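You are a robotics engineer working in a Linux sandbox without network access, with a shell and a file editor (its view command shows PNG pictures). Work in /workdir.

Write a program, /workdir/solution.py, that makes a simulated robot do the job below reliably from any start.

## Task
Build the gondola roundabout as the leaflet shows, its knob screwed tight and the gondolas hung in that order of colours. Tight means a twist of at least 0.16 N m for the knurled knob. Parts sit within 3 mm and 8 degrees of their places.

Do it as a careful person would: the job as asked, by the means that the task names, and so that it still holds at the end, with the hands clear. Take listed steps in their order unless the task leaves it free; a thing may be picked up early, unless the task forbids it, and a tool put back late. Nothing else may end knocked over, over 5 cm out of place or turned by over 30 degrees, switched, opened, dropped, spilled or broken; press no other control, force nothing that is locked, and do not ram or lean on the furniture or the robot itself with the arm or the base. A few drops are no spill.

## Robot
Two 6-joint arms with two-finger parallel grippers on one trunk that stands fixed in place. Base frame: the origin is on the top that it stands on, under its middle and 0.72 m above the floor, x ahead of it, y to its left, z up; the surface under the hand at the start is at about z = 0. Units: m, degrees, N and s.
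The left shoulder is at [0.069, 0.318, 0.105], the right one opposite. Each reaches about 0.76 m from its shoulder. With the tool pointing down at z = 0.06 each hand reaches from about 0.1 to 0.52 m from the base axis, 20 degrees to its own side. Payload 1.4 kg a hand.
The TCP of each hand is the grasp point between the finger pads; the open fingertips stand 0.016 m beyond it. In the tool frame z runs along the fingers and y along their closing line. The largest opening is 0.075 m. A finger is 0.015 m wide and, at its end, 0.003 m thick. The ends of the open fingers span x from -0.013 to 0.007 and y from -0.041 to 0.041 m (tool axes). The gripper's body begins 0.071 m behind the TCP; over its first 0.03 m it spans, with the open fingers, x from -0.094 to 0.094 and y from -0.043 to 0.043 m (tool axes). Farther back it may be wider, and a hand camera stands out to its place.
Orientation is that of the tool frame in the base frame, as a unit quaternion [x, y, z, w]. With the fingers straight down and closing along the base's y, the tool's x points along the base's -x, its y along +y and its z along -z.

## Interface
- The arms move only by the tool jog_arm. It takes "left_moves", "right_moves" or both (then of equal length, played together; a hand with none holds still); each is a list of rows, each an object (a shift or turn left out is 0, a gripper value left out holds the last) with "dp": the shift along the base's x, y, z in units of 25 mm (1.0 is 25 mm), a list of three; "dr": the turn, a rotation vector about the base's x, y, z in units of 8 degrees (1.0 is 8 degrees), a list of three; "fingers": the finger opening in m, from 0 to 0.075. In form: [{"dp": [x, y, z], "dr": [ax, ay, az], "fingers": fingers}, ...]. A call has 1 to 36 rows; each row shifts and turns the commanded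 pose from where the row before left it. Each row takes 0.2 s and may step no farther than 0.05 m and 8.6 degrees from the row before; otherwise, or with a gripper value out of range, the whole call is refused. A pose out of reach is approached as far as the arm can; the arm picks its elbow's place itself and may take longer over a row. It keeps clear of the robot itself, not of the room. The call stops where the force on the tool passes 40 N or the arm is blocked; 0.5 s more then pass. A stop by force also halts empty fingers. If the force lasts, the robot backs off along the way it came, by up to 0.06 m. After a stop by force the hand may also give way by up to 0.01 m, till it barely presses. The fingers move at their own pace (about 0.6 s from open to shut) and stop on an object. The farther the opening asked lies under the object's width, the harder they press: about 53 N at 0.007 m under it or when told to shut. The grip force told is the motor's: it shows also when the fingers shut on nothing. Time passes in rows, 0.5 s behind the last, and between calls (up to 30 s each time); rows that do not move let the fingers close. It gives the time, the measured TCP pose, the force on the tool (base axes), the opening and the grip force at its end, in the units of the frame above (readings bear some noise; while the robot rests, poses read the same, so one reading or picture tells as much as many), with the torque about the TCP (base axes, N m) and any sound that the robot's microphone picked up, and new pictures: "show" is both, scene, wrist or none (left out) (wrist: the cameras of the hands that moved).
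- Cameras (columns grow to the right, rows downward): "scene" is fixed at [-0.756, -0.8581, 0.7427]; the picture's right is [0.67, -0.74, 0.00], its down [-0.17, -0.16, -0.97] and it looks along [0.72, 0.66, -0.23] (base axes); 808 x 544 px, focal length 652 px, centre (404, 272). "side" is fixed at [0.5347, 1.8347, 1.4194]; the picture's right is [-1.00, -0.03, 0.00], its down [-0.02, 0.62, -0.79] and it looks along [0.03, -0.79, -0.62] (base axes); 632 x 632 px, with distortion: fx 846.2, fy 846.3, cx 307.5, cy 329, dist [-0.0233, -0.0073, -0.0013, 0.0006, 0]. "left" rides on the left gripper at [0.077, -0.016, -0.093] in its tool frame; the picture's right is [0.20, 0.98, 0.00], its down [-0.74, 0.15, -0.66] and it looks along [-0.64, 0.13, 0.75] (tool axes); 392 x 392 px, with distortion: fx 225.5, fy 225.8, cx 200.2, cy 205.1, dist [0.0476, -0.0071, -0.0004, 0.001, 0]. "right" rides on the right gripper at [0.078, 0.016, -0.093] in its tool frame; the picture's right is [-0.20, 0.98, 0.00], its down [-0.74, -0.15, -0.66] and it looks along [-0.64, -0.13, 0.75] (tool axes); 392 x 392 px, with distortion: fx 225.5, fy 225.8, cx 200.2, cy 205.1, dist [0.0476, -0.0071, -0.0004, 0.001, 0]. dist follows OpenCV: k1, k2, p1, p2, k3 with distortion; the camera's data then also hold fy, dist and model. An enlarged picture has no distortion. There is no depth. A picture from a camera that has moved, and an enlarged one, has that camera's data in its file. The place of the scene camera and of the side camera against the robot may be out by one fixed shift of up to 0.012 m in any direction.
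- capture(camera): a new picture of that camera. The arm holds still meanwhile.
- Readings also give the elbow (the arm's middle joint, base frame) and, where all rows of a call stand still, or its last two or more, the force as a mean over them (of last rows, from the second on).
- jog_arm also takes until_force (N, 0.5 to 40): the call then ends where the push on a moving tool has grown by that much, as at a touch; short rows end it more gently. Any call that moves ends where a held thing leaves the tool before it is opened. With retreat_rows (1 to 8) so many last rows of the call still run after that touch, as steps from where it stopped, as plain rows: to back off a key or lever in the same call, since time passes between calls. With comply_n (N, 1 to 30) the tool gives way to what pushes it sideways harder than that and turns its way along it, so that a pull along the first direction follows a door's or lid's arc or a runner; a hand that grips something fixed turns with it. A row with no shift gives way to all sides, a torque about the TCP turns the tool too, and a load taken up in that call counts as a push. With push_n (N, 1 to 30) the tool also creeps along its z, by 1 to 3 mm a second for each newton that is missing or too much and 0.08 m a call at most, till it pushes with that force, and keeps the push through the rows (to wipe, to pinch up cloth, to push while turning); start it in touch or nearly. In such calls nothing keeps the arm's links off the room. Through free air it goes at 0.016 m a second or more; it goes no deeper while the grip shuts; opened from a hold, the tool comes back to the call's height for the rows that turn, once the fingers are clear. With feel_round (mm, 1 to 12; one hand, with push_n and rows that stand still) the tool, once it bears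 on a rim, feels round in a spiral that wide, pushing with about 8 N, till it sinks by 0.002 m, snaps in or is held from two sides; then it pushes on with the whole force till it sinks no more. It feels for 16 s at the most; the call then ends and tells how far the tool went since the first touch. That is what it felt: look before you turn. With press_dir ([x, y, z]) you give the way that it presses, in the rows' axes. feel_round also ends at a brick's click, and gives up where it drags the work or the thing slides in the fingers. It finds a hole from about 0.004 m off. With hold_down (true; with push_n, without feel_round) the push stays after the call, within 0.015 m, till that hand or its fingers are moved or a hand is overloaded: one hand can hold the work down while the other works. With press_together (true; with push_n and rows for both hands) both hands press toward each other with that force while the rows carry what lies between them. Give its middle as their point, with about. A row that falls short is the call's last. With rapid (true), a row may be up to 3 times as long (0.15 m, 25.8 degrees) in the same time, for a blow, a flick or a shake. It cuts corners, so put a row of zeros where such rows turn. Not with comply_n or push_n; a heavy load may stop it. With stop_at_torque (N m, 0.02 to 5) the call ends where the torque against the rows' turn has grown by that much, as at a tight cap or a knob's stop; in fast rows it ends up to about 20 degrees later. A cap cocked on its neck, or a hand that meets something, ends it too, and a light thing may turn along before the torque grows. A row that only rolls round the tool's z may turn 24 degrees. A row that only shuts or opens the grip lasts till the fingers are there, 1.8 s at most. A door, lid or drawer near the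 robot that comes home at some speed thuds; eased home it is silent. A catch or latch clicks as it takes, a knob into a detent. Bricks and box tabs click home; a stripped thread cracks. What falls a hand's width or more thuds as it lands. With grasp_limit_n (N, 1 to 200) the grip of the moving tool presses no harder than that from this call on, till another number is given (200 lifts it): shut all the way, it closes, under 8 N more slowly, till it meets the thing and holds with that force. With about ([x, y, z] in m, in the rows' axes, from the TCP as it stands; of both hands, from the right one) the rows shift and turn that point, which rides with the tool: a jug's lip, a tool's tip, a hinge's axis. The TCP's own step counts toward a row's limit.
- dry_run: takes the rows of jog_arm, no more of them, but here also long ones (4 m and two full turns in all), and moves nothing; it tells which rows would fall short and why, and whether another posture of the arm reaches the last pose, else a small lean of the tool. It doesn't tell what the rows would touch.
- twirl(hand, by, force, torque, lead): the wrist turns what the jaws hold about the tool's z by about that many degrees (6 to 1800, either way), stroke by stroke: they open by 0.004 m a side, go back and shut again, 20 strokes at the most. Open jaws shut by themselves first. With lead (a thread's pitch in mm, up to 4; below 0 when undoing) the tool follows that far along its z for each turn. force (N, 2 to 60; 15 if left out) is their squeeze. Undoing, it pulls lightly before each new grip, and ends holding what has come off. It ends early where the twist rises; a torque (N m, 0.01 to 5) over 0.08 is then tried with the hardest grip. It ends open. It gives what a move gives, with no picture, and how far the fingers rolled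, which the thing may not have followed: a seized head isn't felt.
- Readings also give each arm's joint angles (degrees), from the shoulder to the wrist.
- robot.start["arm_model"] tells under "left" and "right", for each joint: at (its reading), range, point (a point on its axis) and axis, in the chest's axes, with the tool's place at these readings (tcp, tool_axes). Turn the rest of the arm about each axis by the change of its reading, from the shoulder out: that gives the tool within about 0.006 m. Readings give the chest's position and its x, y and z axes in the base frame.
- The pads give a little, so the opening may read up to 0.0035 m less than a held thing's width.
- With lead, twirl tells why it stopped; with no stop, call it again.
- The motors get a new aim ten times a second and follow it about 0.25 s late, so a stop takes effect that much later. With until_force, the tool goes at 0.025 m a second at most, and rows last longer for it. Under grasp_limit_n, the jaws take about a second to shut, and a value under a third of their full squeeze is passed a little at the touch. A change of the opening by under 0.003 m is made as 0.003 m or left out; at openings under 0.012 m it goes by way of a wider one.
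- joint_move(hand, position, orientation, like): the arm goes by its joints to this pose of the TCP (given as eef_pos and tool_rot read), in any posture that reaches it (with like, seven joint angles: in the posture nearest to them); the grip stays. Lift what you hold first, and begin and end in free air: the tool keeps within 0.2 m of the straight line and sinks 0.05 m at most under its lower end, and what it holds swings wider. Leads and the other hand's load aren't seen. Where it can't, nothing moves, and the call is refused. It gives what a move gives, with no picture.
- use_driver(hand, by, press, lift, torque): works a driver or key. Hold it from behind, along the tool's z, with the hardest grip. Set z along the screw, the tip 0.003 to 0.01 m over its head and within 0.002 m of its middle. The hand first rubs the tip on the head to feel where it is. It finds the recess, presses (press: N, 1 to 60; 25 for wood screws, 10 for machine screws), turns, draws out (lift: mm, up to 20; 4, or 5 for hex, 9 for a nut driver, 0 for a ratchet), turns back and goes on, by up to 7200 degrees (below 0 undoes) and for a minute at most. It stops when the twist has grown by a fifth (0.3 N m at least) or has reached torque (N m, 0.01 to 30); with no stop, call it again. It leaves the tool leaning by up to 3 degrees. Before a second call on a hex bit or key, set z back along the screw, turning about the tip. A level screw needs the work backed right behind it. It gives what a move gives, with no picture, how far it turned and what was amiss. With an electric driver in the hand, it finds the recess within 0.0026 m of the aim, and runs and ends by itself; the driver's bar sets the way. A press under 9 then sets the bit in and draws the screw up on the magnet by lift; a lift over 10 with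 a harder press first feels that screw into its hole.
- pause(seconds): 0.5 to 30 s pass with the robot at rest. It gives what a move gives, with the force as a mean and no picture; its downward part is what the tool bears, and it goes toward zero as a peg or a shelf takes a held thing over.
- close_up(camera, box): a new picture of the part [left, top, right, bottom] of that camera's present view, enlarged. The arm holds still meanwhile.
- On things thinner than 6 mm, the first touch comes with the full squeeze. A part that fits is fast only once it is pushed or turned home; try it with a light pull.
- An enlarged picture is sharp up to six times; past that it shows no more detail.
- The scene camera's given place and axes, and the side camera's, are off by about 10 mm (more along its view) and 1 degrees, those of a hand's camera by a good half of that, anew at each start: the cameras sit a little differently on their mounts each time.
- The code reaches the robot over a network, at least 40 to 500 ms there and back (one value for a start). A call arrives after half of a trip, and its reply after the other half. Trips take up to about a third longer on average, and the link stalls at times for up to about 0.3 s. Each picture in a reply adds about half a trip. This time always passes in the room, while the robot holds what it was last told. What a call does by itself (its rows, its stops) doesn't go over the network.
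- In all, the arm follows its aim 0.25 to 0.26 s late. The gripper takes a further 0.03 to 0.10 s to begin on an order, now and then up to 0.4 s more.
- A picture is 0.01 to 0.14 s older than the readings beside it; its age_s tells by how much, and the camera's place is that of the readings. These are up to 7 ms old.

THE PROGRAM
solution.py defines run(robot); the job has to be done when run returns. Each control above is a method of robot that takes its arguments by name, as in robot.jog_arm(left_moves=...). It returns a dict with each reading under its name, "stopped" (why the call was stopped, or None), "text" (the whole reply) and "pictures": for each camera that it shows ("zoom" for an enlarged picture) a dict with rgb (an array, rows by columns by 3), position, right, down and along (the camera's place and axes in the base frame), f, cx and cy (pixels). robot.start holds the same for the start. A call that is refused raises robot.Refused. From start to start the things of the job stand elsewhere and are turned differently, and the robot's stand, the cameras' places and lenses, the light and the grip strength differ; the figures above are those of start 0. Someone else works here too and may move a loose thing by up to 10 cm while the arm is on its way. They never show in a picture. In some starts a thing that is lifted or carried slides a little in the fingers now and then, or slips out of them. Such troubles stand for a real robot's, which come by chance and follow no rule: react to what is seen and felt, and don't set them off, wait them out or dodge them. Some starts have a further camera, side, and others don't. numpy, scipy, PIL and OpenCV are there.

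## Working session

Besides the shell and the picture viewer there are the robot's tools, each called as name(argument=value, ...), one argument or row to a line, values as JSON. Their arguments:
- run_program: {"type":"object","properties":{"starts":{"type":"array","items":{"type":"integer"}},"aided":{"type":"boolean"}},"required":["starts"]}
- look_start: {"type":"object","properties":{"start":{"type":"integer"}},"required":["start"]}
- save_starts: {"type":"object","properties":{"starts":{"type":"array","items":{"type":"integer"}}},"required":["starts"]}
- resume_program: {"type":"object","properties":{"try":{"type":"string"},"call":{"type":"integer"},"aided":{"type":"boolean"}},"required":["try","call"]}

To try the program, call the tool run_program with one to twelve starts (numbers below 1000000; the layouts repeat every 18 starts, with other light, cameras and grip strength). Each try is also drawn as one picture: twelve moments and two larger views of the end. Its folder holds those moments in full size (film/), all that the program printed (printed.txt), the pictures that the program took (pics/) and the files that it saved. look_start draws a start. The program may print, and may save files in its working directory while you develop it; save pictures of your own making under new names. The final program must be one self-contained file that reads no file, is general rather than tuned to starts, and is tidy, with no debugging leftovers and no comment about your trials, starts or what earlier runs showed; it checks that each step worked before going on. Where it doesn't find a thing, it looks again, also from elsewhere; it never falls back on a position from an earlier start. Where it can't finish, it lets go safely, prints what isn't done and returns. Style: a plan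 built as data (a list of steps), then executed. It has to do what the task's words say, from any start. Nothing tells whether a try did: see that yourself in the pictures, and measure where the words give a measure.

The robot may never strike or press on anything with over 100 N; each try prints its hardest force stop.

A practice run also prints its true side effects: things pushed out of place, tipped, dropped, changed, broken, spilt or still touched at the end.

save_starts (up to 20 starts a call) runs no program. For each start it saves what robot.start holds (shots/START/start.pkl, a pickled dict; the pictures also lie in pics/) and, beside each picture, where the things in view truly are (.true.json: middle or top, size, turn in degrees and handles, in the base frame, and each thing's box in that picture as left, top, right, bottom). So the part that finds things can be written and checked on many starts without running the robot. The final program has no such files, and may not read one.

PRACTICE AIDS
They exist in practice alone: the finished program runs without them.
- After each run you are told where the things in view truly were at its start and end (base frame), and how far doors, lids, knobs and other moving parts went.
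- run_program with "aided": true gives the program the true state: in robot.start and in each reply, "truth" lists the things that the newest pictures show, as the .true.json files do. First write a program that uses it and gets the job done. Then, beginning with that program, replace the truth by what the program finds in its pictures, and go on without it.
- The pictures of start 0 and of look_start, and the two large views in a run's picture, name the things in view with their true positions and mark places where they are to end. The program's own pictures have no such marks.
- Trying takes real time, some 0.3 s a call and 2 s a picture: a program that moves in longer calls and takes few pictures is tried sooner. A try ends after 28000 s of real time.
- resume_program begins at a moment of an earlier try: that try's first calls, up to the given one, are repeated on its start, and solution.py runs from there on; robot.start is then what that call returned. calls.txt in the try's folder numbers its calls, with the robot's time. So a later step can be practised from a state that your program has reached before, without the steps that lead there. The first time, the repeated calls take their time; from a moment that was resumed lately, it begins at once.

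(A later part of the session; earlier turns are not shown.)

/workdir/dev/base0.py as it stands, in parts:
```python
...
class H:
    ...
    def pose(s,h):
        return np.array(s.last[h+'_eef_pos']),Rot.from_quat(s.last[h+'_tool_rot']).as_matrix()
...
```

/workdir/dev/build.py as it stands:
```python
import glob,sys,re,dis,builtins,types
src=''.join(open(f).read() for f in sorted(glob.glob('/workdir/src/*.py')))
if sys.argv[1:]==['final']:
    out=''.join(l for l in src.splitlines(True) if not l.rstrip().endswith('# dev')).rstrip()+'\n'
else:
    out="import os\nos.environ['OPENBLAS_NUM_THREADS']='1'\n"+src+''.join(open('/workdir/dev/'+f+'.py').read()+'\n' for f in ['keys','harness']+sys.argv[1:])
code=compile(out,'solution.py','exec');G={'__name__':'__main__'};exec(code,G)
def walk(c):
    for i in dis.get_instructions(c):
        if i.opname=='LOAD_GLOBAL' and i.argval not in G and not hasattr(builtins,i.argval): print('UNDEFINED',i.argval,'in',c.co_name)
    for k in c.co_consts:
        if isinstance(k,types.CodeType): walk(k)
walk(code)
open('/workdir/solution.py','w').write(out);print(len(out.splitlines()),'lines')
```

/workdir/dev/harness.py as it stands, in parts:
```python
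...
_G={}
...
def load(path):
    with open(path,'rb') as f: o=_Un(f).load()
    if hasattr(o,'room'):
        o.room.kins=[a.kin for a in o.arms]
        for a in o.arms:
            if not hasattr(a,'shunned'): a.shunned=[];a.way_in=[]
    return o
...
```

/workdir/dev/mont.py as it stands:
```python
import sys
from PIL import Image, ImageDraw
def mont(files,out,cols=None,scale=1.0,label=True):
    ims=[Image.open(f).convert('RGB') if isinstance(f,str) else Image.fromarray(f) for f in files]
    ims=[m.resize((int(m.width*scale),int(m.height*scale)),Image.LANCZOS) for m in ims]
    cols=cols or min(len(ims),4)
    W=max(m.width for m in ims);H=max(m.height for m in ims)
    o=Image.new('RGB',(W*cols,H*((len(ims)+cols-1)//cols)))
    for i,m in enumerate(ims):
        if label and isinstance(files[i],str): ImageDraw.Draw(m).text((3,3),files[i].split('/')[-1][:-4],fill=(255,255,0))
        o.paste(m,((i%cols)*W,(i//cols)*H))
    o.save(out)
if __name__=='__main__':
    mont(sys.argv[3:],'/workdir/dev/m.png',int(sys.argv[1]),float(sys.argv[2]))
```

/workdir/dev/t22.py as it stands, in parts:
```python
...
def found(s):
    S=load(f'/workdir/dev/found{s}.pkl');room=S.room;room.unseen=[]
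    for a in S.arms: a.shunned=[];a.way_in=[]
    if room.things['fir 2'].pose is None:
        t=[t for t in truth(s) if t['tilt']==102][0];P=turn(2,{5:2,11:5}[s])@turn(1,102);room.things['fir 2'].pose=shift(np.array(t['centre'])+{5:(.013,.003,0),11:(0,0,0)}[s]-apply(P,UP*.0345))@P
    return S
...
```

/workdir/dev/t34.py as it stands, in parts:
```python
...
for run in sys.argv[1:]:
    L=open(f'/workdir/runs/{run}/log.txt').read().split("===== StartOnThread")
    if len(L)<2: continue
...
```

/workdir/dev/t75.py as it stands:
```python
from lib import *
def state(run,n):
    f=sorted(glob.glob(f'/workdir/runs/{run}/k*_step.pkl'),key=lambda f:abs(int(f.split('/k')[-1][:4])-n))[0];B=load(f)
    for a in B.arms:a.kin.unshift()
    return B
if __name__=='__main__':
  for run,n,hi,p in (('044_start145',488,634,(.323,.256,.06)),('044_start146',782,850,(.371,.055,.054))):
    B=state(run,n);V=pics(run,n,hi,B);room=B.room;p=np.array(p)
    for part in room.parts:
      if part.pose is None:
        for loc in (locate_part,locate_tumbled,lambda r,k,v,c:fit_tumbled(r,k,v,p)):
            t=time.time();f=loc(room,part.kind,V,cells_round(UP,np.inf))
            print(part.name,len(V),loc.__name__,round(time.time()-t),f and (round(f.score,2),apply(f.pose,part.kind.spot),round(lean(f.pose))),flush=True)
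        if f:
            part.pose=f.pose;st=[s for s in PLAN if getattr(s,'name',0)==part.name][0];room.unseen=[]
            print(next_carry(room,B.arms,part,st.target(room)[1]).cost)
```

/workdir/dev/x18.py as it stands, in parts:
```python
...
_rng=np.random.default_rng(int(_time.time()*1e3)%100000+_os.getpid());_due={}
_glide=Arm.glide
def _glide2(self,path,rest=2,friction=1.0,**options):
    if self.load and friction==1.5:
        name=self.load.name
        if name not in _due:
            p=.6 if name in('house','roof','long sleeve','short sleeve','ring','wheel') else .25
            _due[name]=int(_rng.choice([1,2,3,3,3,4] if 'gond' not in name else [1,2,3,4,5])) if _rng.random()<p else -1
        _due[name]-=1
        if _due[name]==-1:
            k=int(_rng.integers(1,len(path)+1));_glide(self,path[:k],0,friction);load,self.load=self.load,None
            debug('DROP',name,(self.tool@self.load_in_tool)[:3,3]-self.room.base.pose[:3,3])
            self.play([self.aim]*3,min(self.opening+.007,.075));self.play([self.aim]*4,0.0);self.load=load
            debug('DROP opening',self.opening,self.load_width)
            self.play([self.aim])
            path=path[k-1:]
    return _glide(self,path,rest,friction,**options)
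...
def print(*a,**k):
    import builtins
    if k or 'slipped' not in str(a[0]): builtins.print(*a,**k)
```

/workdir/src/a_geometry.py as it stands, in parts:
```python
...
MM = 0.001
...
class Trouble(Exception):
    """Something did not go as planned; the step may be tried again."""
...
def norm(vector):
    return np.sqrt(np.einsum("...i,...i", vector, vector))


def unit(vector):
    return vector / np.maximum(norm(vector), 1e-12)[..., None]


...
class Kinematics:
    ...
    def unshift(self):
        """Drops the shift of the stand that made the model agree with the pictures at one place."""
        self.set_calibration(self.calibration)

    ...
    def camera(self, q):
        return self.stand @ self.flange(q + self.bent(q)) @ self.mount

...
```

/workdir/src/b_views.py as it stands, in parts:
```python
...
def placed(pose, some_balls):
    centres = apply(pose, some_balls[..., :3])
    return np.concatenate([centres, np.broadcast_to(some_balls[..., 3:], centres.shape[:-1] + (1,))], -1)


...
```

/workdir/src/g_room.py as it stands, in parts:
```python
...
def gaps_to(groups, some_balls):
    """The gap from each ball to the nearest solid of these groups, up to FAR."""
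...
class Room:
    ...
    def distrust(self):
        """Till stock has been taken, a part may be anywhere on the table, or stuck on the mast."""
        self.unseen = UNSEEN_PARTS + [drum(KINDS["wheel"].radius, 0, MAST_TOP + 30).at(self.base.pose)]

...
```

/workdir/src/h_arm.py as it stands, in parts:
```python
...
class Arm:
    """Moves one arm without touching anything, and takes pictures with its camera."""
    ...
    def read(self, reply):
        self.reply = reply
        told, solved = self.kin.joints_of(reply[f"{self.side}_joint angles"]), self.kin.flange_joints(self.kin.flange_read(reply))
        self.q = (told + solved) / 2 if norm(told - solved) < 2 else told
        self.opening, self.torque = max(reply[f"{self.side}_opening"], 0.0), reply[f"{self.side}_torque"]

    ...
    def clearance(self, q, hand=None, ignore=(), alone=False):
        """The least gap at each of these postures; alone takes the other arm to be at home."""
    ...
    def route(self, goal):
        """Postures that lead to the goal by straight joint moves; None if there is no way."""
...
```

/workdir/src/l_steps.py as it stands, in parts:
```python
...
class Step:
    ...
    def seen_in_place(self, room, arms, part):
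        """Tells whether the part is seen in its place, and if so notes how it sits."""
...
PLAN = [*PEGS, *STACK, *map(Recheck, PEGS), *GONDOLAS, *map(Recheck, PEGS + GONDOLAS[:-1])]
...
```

```bash
cd /workdir; cp -r src bak/src_v9; python - <<'E'
s=open('dev/x18.py').read()
a=s.index("            p=.6");b=s.index("        _due[name]-=1")
s=s[:a]+"            _due[name]=1 if name in _NAMES[_G['layout']%2] else -1\n"+s[b:]
s=s.replace("_glide=Arm.glide","_NAMES=[('house','blue flag','yellow gondola'),('house','fir 2','ring','red gondola')]\n_glide=Arm.glide")
s=s.replace("""        _due[name]-=1
        if _due[name]==-1:
            k=int(_rng.integers(1,len(path)+1));""","""        caller=_sys._getframe(2).f_code.co_name
        if _due[name]==1 and caller==('put_in' if 'gond' in name else 'enter'):
            _due[name]=0
            k=len(path);""")
open('dev/x19.py','w').write(s);print(s)
E
python dev/build.py x19
cat > dev/t82.py <<'E'
from t75 import *
import lib,io
for run in ('045_start148','045_start149','045_start150','045_start152','045_start154'):
  fs=sorted(glob.glob(f'/workdir/runs/{run}/k*_step.pkl'));L=[l for l in open(f'/workdir/runs/{run}/log.txt',errors='ignore') if '=====' in l]
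  out=[]
  for f,l in list(zip(fs,L))[::3]:
    st=[s for s in PLAN if l.split('===== ')[1].startswith(repr(s))][0];st=getattr(st,'step',st)
    B=load(f);room=B.room
    for a in B.arms:
        a.kin.unshift();a.q=a.home;a.opening=0.
        a.follow=lambda r,a=a:setattr(a,'q',r[-1])
        a.look=lambda *x,a=a:type('V',(),dict(pose=a.kin.camera(a.q)))()
    room.distrust();part=room.things[st.name];res=[]
    def mf(views,room,part,mark): res.extend((round(float(norm(part.middle-v.pose[:3,3])),2),round(float(-unit(part.middle-v.pose[:3,3])[2]),2)) for v in views);raise Trouble('x')
    lib.measure_fitted=mf;t=time.time()
    try: st.seen_in_place(room,B.arms,part)
    except Trouble as e: out.append(f'{st.name} {res or e} {[a.route(a.home) is not None for a in B.arms]} {time.time()-t:.0f}s')
  print(run,[round(float(a.clearance(a.home,alone=True)),3) for a in B.arms],*out,sep='\n  ',flush=True)
E
time python dev/t82.py
```

```text
# stress test: parts slip during the slow straight moves (lifting, lining up, entering, setting down)
_rng=np.random.default_rng(int(_time.time()*1e3)%100000+_os.getpid());_due={}
_NAMES=[('house','blue flag','yellow gondola'),('house','fir 2','ring','red gondola')]
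_glide=Arm.glide
def _glide2(self,path,rest=2,friction=1.0,**options):
    if self.load and friction==1.5:
        name=self.load.name
        if name not in _due:
            _due[name]=1 if name in _NAMES[_G['layout']%2] else -1
        caller=_sys._getframe(2).f_code.co_name
        if _due[name]==1 and caller==('put_in' if 'gond' in name else 'enter'):
            _due[name]=0
            k=len(path);_glide(self,path[:k],0,friction);load,self.load=self.load,None
            debug('DROP',name,(self.tool@self.load_in_tool)[:3,3]-self.room.base.pose[:3,3])
            self.play([self.aim]*3,min(self.opening+.007,.075));self.play([self.aim]*4,0.0);self.load=load
            debug('DROP opening',self.opening,self.load_width)
            self.play([self.aim])
            path=path[k-1:]
    return _glide(self,path,rest,friction,**options)
Arm.glide=_glide2
def print(*a,**k):
    import builtins
    if k or 'slipped' not in str(a[0]): builtins.print(*a,**k)

3001 lines
045_start148
  [0.04, 0.04]
  blue flag [(0.23, 0.46), (0.24, 0.58)] [True, True] 0s
  fir 2 [(0.27, 0.36), (0.25, 0.5)] [True, True] 0s
  long sleeve [(0.23, 0.37), (0.28, 0.41)] [True, True] 0s
  wheel [(0.3, 0.45), (0.3, 0.58)] [True, True] 0s
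  blue flag [(0.23, 0.46), (0.24, 0.58)] [True, True] 1s
  fir 2 [(0.27, 0.36), (0.25, 0.5)] [True, True] 0s
  red gondola [(0.21, 0.62), (0.25, 0.47)] [True, True] 0s
  green gondola [(0.27, 0.57), (0.24, 0.58)] [True, True] 0s
  fir 1 [(0.25, 0.5), (0.36, 0.44)] [True, True] 0s
  yellow gondola [(0.25, 0.56), (0.25, 0.55)] [True, True] 0s
  orange gondola [(0.26, 0.56), (0.27, 0.5)] [True, True] 0s
045_start149
  [0.04, 0.04]
  blue flag [(0.23, 0.53), (0.25, 0.35)] [True, True] 0s
  fir 1 [(0.26, 0.49), (0.31, 0.39)] [True, True] 0s
  roof [(0.26, 0.47), (0.3, 0.47)] [True, True] 0s
  short sleeve [(0.26, 0.42), (0.27, 0.39)] [True, True] 0s
  knob [(0.3, 0.94), (0.3, 0.33)] [True, True] 0s
  red flag [(0.27, 0.61), (0.31, 0.34)] [True, True] 0s
  blue gondola [(0.27, 0.52), (0.26, 0.56)] [True, True] 0s
  purple gondola [(0.24, 0.49), (0.3, 0.53)] [True, True] 0s
  green gondola [(0.26, 0.54), (0.28, 0.49)] [True, True] 0s
  fir 1 [(0.27, 0.43), (0.3, 0.4)] [True, True] 0s
  yellow gondola [(0.26, 0.61), (0.28, 0.57)] [True, True] 0s
  orange gondola [(0.26, 0.53), (0.29, 0.5)] [True, True] 0s
045_start150
  [0.04, 0.04]
  blue flag [(0.23, 0.54), (0.29, 0.41)] [True, True] 1s
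  fir 2 [(0.26, 0.36), (0.34, 0.46)] [True, True] 0s
  long sleeve [(0.26, 0.43), (0.26, 0.54)] [True, True] 0s
  wheel [(0.33, 0.24), (0.33, 0.36)] [True, True] 0s
  knob [(0.28, 0.47), (0.28, 0.46)] [True, True] 0s
  fir 1 [(0.28, 0.48), (0.36, 0.32)] [True, True] 0s
  yellow gondola [(0.24, 0.59), (0.24, 0.5)] [True, True] 0s
  orange gondola [(0.26, 0.51), (0.37, 0.35)] [True, True] 0s
  red flag [(0.26, 0.49), (0.29, 0.36)] [True, True] 0s
  blue gondola [(0.27, 0.56), (0.27, 0.58)] [True, True] 1s
  purple gondola [(0.26, 0.56), (0.31, 0.48)] [True, True] 0s
045_start152
  [0.04, 0.04]
  blue flag [(0.24, 0.47), (0.25, 0.43)] [True, True] 0s
  fir 2 [(0.2, 0.5), (0.31, 0.29)] [True, True] 2s
  long sleeve [(0.26, 0.5), (0.26, 0.51)] [True, True] 0s
  wheel [(0.31, 0.4), (0.36, 0.45)] [True, True] 0s
  blue flag [(0.24, 0.47), (0.25, 0.43)] [True, True] 0s
  fir 2 [(0.2, 0.5), (0.31, 0.29)] [True, True] 3s
  red gondola [(0.26, 0.59), (0.24, 0.55)] [True, True] 0s
  green gondola [(0.27, 0.51), (0.27, 0.63)] [True, True] 0s
  fir 1 [(0.23, 0.44), (0.38, 0.39)] [True, True] 0s
  yellow gondola [(0.26, 0.55), (0.29, 0.51)] [True, True] 0s
  orange gondola [(0.26, 0.54), (0.27, 0.38)] [True, True] 0s
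045_start154
  [0.04, 0.04]
  blue flag [(0.25, 0.42), (0.26, 0.46)] [True, True] 0s
  fir 2 [(0.21, 0.5), (0.32, 0.26)] [True, True] 3s
  long sleeve [(0.27, 0.45), (0.26, 0.48)] [True, True] 0s
  wheel [(0.32, 0.4), (0.37, 0.41)] [True, True] 0s
  blue flag [(0.25, 0.42), (0.26, 0.46)] [True, True] 0s
  fir 2 [(0.21, 0.5), (0.32, 0.26)] [True, True] 4s
  red gondola [(0.26, 0.58), (0.25, 0.64)] [True, True] 0s
  green gondola [(0.27, 0.54), (0.26, 0.46)] [True, True] 0s
  fir 1 [(0.24, 0.4), (0.39, 0.38)] [True, True] 0s
  yellow gondola [(0.27, 0.55), (0.27, 0.52)] [True, True] 0s
  orange gondola [(0.25, 0.54), (0.25, 0.41)] [True, True] 0s
real	0m23.604s
user	0m22.622s
sys	0m0.321s
```

```bash
cd /workdir; cat > dev/t83.py <<'E'
from t22 import *
for s in range(18):
    S=found(s);room=S.room;out=[]
    for p in room.parts:
        if p.pose is None: continue
        g=[gaps_to([[so]],placed(p.pose,p.kind.balls)).min()/MM for so in room.leaflet.solids]
        if min(g)<15: out.append((p.name,np.round(g,1).tolist()))
    print(s,out)
E
python dev/t83.py; python dev/t22.py 17 1 14 > /tmp/a.txt & python dev/t22.py 15 2 6; wait; cat /tmp/a.txt
```

```text
0 []
1 []
2 []
3 []
4 []
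5 []
6 []
7 []
8 []
9 []
10 []
11 []
12 []
13 []
14 []
15 []
16 []
17 []
15 23s ring r-18:13(3) l36:3(2) | knob r0:10(2) l36:3(2) | orange gondola lg1/108:15(2) l72:7(4)
2 22s short sleeve r-108:12(2) l90:4(2) | wheel r18:9(1) l48:3(2) | knob r0:10(2) l42:3(1) | blue gondola lg1/114:13(2) l72:4(1) | purple gondola lg1/126:14(2) l72:6(3)
6 19s red gondola lg1/132:15(4) l72:4(2) | orange gondola lg1/120:14(2) l66:6(2)
17 20s ring l-6:13(4) l42:3(2) | blue gondola lg2/126:14(2) l72:5(2)
1 21s knob r0:10(1) l30:3(2) | orange gondola lg2/102:14(3) l66:5(1)
14 23s fir 2 l132:21(3) lg1/60:12(8) | ring r-6:11(2) l42:3(2) | wheel r18:8(1) l36:2(1)
```

run_program(
  starts=[178,181,183,192],
)

```text
start 178: the program ran to its end; ended at 2654 s after 1401 calls; force stops 0; side effects: none; picture: runs/047_start178/film.png
truly, at the start (base frame, m): roundabout base middle [0.31, 0.345, 0.098], turned -90.0 degrees; toy fir middle [0.448, 0.741, 0.035], turned 63.0 degrees; toy fir middle [0.469, 0.507, 0.035], turned -101.0 degrees; red slalom flag middle [0.415, 0.564, 0.041], turned -90.0 degrees; blue slalom flag middle [0.415, 0.496, 0.041], turned -90.0 degrees; station house middle [0.23, 0.748, 0.021], turned 41.0 degrees; station roof middle [0.23, 0.59, 0.02], turned -90.0 degrees; long mast sleeve middle [0.013, 0.541, 0.018], turned 123.0 degrees; short mast sleeve middle [0.145, -0.187, 0.012], turned 41.0 degrees; bearing ring middle [0.112, 0.0, 0.005], turned 6.0 degrees; lift wheel middle [0.295, -0.234, 0.021], turned 170.0 degrees; red gondola middle [0.459, 0.617, 0.046], turned 101.0 degrees; yellow gondola middle [0.305, 0.02, 0.046], turned -90.0 degrees; blue gondola middle [0.344, 0.698, 0.046], turned 170.0 degrees; green gondola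 middle [0.28, 0.071, 0.046], turned -84.0 degrees; orange gondola middle [0.358, 0.636, 0.046], turned 70.0 degrees
truly, at the end (base frame, m): roundabout base middle [0.31, 0.345, 0.098], turned -90.0 degrees; toy fir middle [0.388, 0.266, 0.054], turned 18.0 degrees; toy fir middle [0.389, 0.423, 0.054], turned -101.0 degrees; red slalom flag middle [0.233, 0.423, 0.051], turned -90.0 degrees; blue slalom flag middle [0.232, 0.267, 0.051], turned -92.0 degrees; station house middle [0.31, 0.345, 0.046], turned -52.0 degrees; station roof middle [0.311, 0.345, 0.072], turned -137.0 degrees; long mast sleeve middle [0.311, 0.345, 0.101], turned 26.0 degrees; short mast sleeve middle [0.311, 0.345, 0.131], turned -166.0 degrees; bearing ring middle [0.31, 0.345, 0.147], turned 107.0 degrees; lift wheel middle [0.311, 0.345, 0.164], turned -152.0 degrees; red gondola middle [0.247, 0.385, 0.137], turned 55.0 degrees; yellow gondola middle [0.242, 0.309, 0.136], turned -28.0 degrees; blue gondola middle [0.307, 0.268, 0.137], turned 64.0 degrees; green gondola middle [0.375, 0.304, 0.137], turned -57.0 degrees; orange gondola middle [0.377, 0.381, 0.137], turned 40.0 degrees
The roundabout is built.

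start 181: the program ran to its end; ended at 2998 s after 1575 calls; force stops 0; side effects: none; picture: runs/047_start181/film.png
truly, at the start (base frame, m): roundabout base middle [0.26, 0.195, 0.098], turned -90.0 degrees; toy fir middle [0.403, 0.565, 0.044], turned 150.0 degrees; toy fir middle [0.403, 0.482, 0.044], turned -42.0 degrees; red slalom flag middle [0.365, 0.414, 0.041], turned -90.0 degrees; blue slalom flag middle [0.365, 0.346, 0.041], turned -90.0 degrees; station house middle [0.124, 0.555, 0.023], turned -109.0 degrees; station roof middle [0.18, 0.44, 0.02], turned -90.0 degrees; long mast sleeve middle [0.207, 0.337, 0.027], turned -117.0 degrees; short mast sleeve middle [0.192, -0.201, 0.021], turned -66.0 degrees; bearing ring middle [0.151, -0.172, 0.014], turned -78.0 degrees; lift wheel middle [0.285, -0.324, 0.021], turned -93.0 degrees; red gondola middle [0.321, 0.359, 0.046], turned -91.0 degrees; yellow gondola middle [0.253, -0.145, 0.046], turned 25.0 degrees; blue gondola middle [0.258, 0.583, 0.046], turned 151.0 degrees; green gondola middle [0.325, -0.135, 0.046], turned 48.0 degrees; orange gondola middle [0.481, 0.346, 0.017], turned -90.0 degrees
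truly, at the end (base frame, m): roundabout base middle [0.26, 0.195, 0.098], turned -90.0 degrees; toy fir middle [0.338, 0.272, 0.054], turned 128.0 degrees; toy fir middle [0.338, 0.117, 0.054], turned -90.0 degrees; red slalom flag middle [0.183, 0.273, 0.051], turned 90.0 degrees; blue slalom flag middle [0.182, 0.117, 0.051], turned -90.0 degrees; station house middle [0.26, 0.194, 0.046], turned 64.0 degrees; station roof middle [0.26, 0.194, 0.072], turned 167.0 degrees; long mast sleeve middle [0.26, 0.194, 0.101], turned 159.0 degrees; short mast sleeve middle [0.26, 0.195, 0.131], turned -25.0 degrees; bearing ring middle [0.261, 0.195, 0.147], turned -24.0 degrees; lift wheel middle [0.261, 0.195, 0.164], turned 30.0 degrees; red gondola middle [0.195, 0.234, 0.136], turned -107.0 degrees; yellow gondola middle [0.194, 0.156, 0.136], turned 76.0 degrees; blue gondola middle [0.261, 0.119, 0.137], turned 26.0 degrees; green gondola middle [0.326, 0.157, 0.137], turned 83.0 degrees; orange gondola middle [0.326, 0.234, 0.137], turned -30.0 degrees
The roundabout is built.

start 183: the program ran to its end; ended at 3517 s after 1538 calls; force stops 0; side effects: none; picture: runs/047_start183/film.png
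truly, at the start (base frame, m): roundabout base middle [0.26, 0.195, 0.098], turned -90.0 degrees; toy fir middle [0.42, 0.526, 0.035], turned 129.0 degrees; toy fir middle [0.33, 0.568, 0.044], turned 83.0 degrees; red slalom flag middle [0.365, 0.414, 0.041], turned -90.0 degrees; blue slalom flag middle [0.365, 0.346, 0.041], turned -90.0 degrees; station house middle [0.179, 0.554, 0.024], turned 147.0 degrees; station roof middle [0.18, 0.44, 0.02], turned -90.0 degrees; long mast sleeve middle [0.192, 0.378, 0.027], turned 113.0 degrees; short mast sleeve middle [0.2, -0.215, 0.021], turned 64.0 degrees; bearing ring middle [0.144, -0.184, 0.014], turned -103.0 degrees; lift wheel middle [0.31, -0.29, 0.021], turned -90.0 degrees; red gondola middle [0.325, 0.42, 0.046], turned -4.0 degrees; yellow gondola middle [0.059, -0.108, 0.037], turned 59.0 degrees; blue gondola middle [0.265, 0.57, 0.046], turned -117.0 degrees; green gondola middle [0.27, -0.131, 0.046], turned -23.0 degrees; orange gondola middle [0.315, 0.476, 0.046], turned -14.0 degrees
truly, at the end (base frame, m): roundabout base middle [0.26, 0.195, 0.098], turned -90.0 degrees; toy fir middle [0.338, 0.117, 0.054], turned 39.0 degrees; toy fir middle [0.337, 0.273, 0.054], turned 54.0 degrees; red slalom flag middle [0.183, 0.273, 0.051], turned 91.0 degrees; blue slalom flag middle [0.182, 0.117, 0.051], turned -90.0 degrees; station house middle [0.259, 0.196, 0.046], turned 67.0 degrees; station roof middle [0.26, 0.195, 0.072], turned -113.0 degrees; long mast sleeve middle [0.26, 0.195, 0.101], turned 34.0 degrees; bearing ring middle [0.26, 0.195, 0.147], turned -59.0 degrees; lift wheel middle [0.261, 0.195, 0.164], turned -33.0 degrees; red gondola middle [0.197, 0.239, 0.137], turned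 -71.0 degrees; yellow gondola middle [0.193, 0.162, 0.137], turned 134.0 degrees; blue gondola middle [0.255, 0.12, 0.137], turned 127.0 degrees; green gondola middle [0.323, 0.154, 0.137], turned 5.0 degrees; orange gondola middle [0.327, 0.229, 0.137], turned -31.0 degrees; purple gondola middle [0.265, 0.271, 0.137], turned -84.0 degrees
The roundabout is built.

start 192: the program ran to its end; ended at 3492 s after 1515 calls; force stops 0; side effects: none; picture: runs/047_start192/film.png
truly, at the start (base frame, m): roundabout base middle [0.31, 0.145, 0.098], turned -90.0 degrees; toy fir middle [0.444, 0.513, 0.044], turned -42.0 degrees; toy fir middle [0.457, 0.295, 0.044], turned 53.0 degrees; red slalom flag middle [0.415, 0.364, 0.041], turned -90.0 degrees; blue slalom flag middle [0.415, 0.296, 0.041], turned -90.0 degrees; station house middle [0.202, 0.514, 0.024], turned 62.0 degrees; station roof middle [0.23, 0.39, 0.02], turned -90.0 degrees; long mast sleeve middle [0.23, 0.305, 0.027], turned -90.0 degrees; short mast sleeve middle [0.226, -0.288, 0.021], turned 174.0 degrees; bearing ring middle [0.255, -0.221, 0.014], turned 171.0 degrees; lift wheel middle [0.277, -0.434, 0.021], turned -137.0 degrees; red gondola middle [0.315, 0.313, 0.046], turned 24.0 degrees; yellow gondola middle [0.305, -0.18, 0.046], turned -90.0 degrees; blue gondola middle [0.338, 0.491, 0.046], turned 42.0 degrees; green gondola middle [0.282, -0.131, 0.046], turned 89.0 degrees; orange gondola middle [0.308, 0.43, 0.046], turned 111.0 degrees
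truly, at the end (base frame, m): roundabout base middle [0.31, 0.145, 0.098], turned -90.0 degrees; toy fir middle [0.388, 0.067, 0.054], turned -100.0 degrees; toy fir middle [0.389, 0.222, 0.054], turned 30.0 degrees; red slalom flag middle [0.233, 0.222, 0.051], turned -91.0 degrees; blue slalom flag middle [0.233, 0.066, 0.051], turned -92.0 degrees; station house middle [0.31, 0.145, 0.046], turned -32.0 degrees; station roof middle [0.31, 0.145, 0.072], turned -168.0 degrees; long mast sleeve middle [0.311, 0.144, 0.101], turned -81.0 degrees; short mast sleeve middle [0.31, 0.145, 0.131], turned -166.0 degrees; bearing ring middle [0.311, 0.145, 0.147], turned -161.0 degrees; lift wheel middle [0.311, 0.145, 0.164], turned -35.0 degrees; red gondola middle [0.249, 0.188, 0.137], turned -10.0 degrees; yellow gondola middle [0.241, 0.113, 0.137], turned -30.0 degrees; blue gondola middle [0.305, 0.068, 0.137], turned -84.0 degrees; green gondola middle [0.373, 0.1, 0.137], turned 114.0 degrees; orange gondola middle [0.379, 0.178, 0.137], turned 97.0 degrees
The roundabout is built.
```

```bash
cd /workdir; for s in 178 181 183 192; do echo == $s; grep -a -A12 "DROP [^o]" runs/047_start$s/log.txt | grep -a "DROP\|inspect" | sed 's/ t[0-9]* c[0-9]*//' | cut -c1-48 | paste -sd' ' | sed 's/\(\[[0-9]*\] DROP [^o]\)/\n\1/g' | cut -c1-220; grep -ac TROUBLE runs/047_start$s/log.txt; done; python dev/build.py final; grep -n "debug\|keep(\|_G\b\|open(\|pickle\|# dev\|import " solution.py; grep -n -i "trial\|earlier\|start [0-9]\|layout\|TODO" solution.py; awk 'length>135' solution.py | wc -l; python -m pyflakes solution.py 2>&1 | head; sed -n 1,40p solution.py
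```

```text
== 178

[163] DROP blue flag [-0.077 -0.078  0.016] [165] DROP opening 0.025 0.025 [181] inspect blue flag 0.614 0.924 2.1 [-0. -0. 
[376] DROP house [-0.001 -0.001  0.172] [378] DROP opening 0.0 0.051 [396] inspect house 0.586 0.712 0.578 [-0. -0.   
[1107] DROP yellow gondola [-0.069 -0.033  0.095 [1109] DROP opening 0.014 0.014 [1131] inspect yellow gondola 0.78 0.572 1.173 [
1
== 181

[319] DROP fir 2 [ 0.078 -0.079  0.017] [321] DROP opening 0.027 0.028 [336] inspect fir 2 0.45 0.772 1.85 [-0. -0. -0. 
[366] DROP house [-0.     0.001  0.172] [368] DROP opening 0.0 0.051 [384] inspect house 0.506 0.841 0.606 [ 0. -0.   
[641] DROP ring [-0.001  0.001  0.173] [643] DROP opening 0.007 0.024 [660] inspect ring 0.636 0.802 0.713 [-0.  0.  0 
[1307] DROP red gondola [-0.068  0.039  0.096] [1309] DROP opening 0.014 0.014 [1330] inspect red gondola 0.706 0.57 1.101 [-1.
2
== 183

[289] DROP fir 2 [ 0.076 -0.079  0.015] [291] DROP opening 0.028 0.028 [306] inspect fir 2 0.52 0.79 1.808 [-0.  0.  0. 
[330] DROP house [-0.     0.     0.172] [332] DROP opening 0.0 0.051 [348] inspect house 0.541 0.799 0.52 [ 0. -0.  0 
[589] DROP ring [-0.     0.     0.172] [591] DROP opening 0.007 0.025 [608] inspect ring 0.577 0.736 0.836 [-0.  0. -0 
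[1226] DROP red gondola [-0.065  0.045  0.097] [1228] DROP opening 0.0 0.014 [1245] inspect red gondola 0.693 0.647 1.034 [-2
3
== 192

[166] DROP blue flag [-0.077 -0.078  0.017] [168] DROP opening 0.025 0.025 [185] inspect blue flag 0.617 0.881 2.115 [-0. - 
[318] DROP house [-0.    -0.     0.171] [320] DROP opening 0.0 0.049 [337] inspect house 0.559 0.783 0.59 [-0. -0.  0 
[1056] DROP yellow gondola [-0.065 -0.034  0.096 [1058] DROP opening 0.0 0.014 [1076] inspect yellow gondola 0.792 0.621 1.441 
3
2862 lines
7:import copy
8:import itertools
9:import math
10:from contextlib import suppress
11:from dataclasses import dataclass, replace
12:from functools import cached_property, lru_cache, partial
14:import cv2
15:import numpy as np
16:from scipy import ndimage
17:from scipy.linalg import block_diag
18:from scipy.spatial.distance import cdist
19:from scipy.spatial.transform import Rotation
0
python3.13: No module named pyflakes
"""Builds the gondola roundabout of the leaflet.

The hands first survey the table, which also calibrates the arms. Then the steps of PLAN are
carried out one by one: a part is found, brought within the left hand's reach and stood upright
if need be, fitted under the eyes of both hand cameras, and checked. Units: m, degrees, N.
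"""
import copy
import itertools
import math
from contextlib import suppress
from dataclasses import dataclass, replace
from functools import cached_property, lru_cache, partial

import cv2
import numpy as np
from scipy import ndimage
from scipy.linalg import block_diag
from scipy.spatial.distance import cdist
from scipy.spatial.transform import Rotation

MM = 0.001
UP, LEVEL = np.array([0.0, 0.0, 1.0]), np.array([1.0, 1.0, 0.0])


class Trouble(Exception):
    """Something did not go as planned; the step may be tried again."""


# ---------------------------------------------------------------- poses (4 x 4 matrices, or stacks of them)

def turn(axis, degrees):
    """A turn about the x (0), y (1) or z (2) axis."""
    c, s = np.cos(np.radians(degrees)), np.sin(np.radians(degrees))
    i, j = (axis + 1) % 3, (axis + 2) % 3
    pose = np.zeros(np.shape(degrees) + (4, 4)) + np.eye(4)
    pose[..., i, i], pose[..., i, j], pose[..., j, i], pose[..., j, j] = c, -s, s, c
    return pose


def shift(vector):
```

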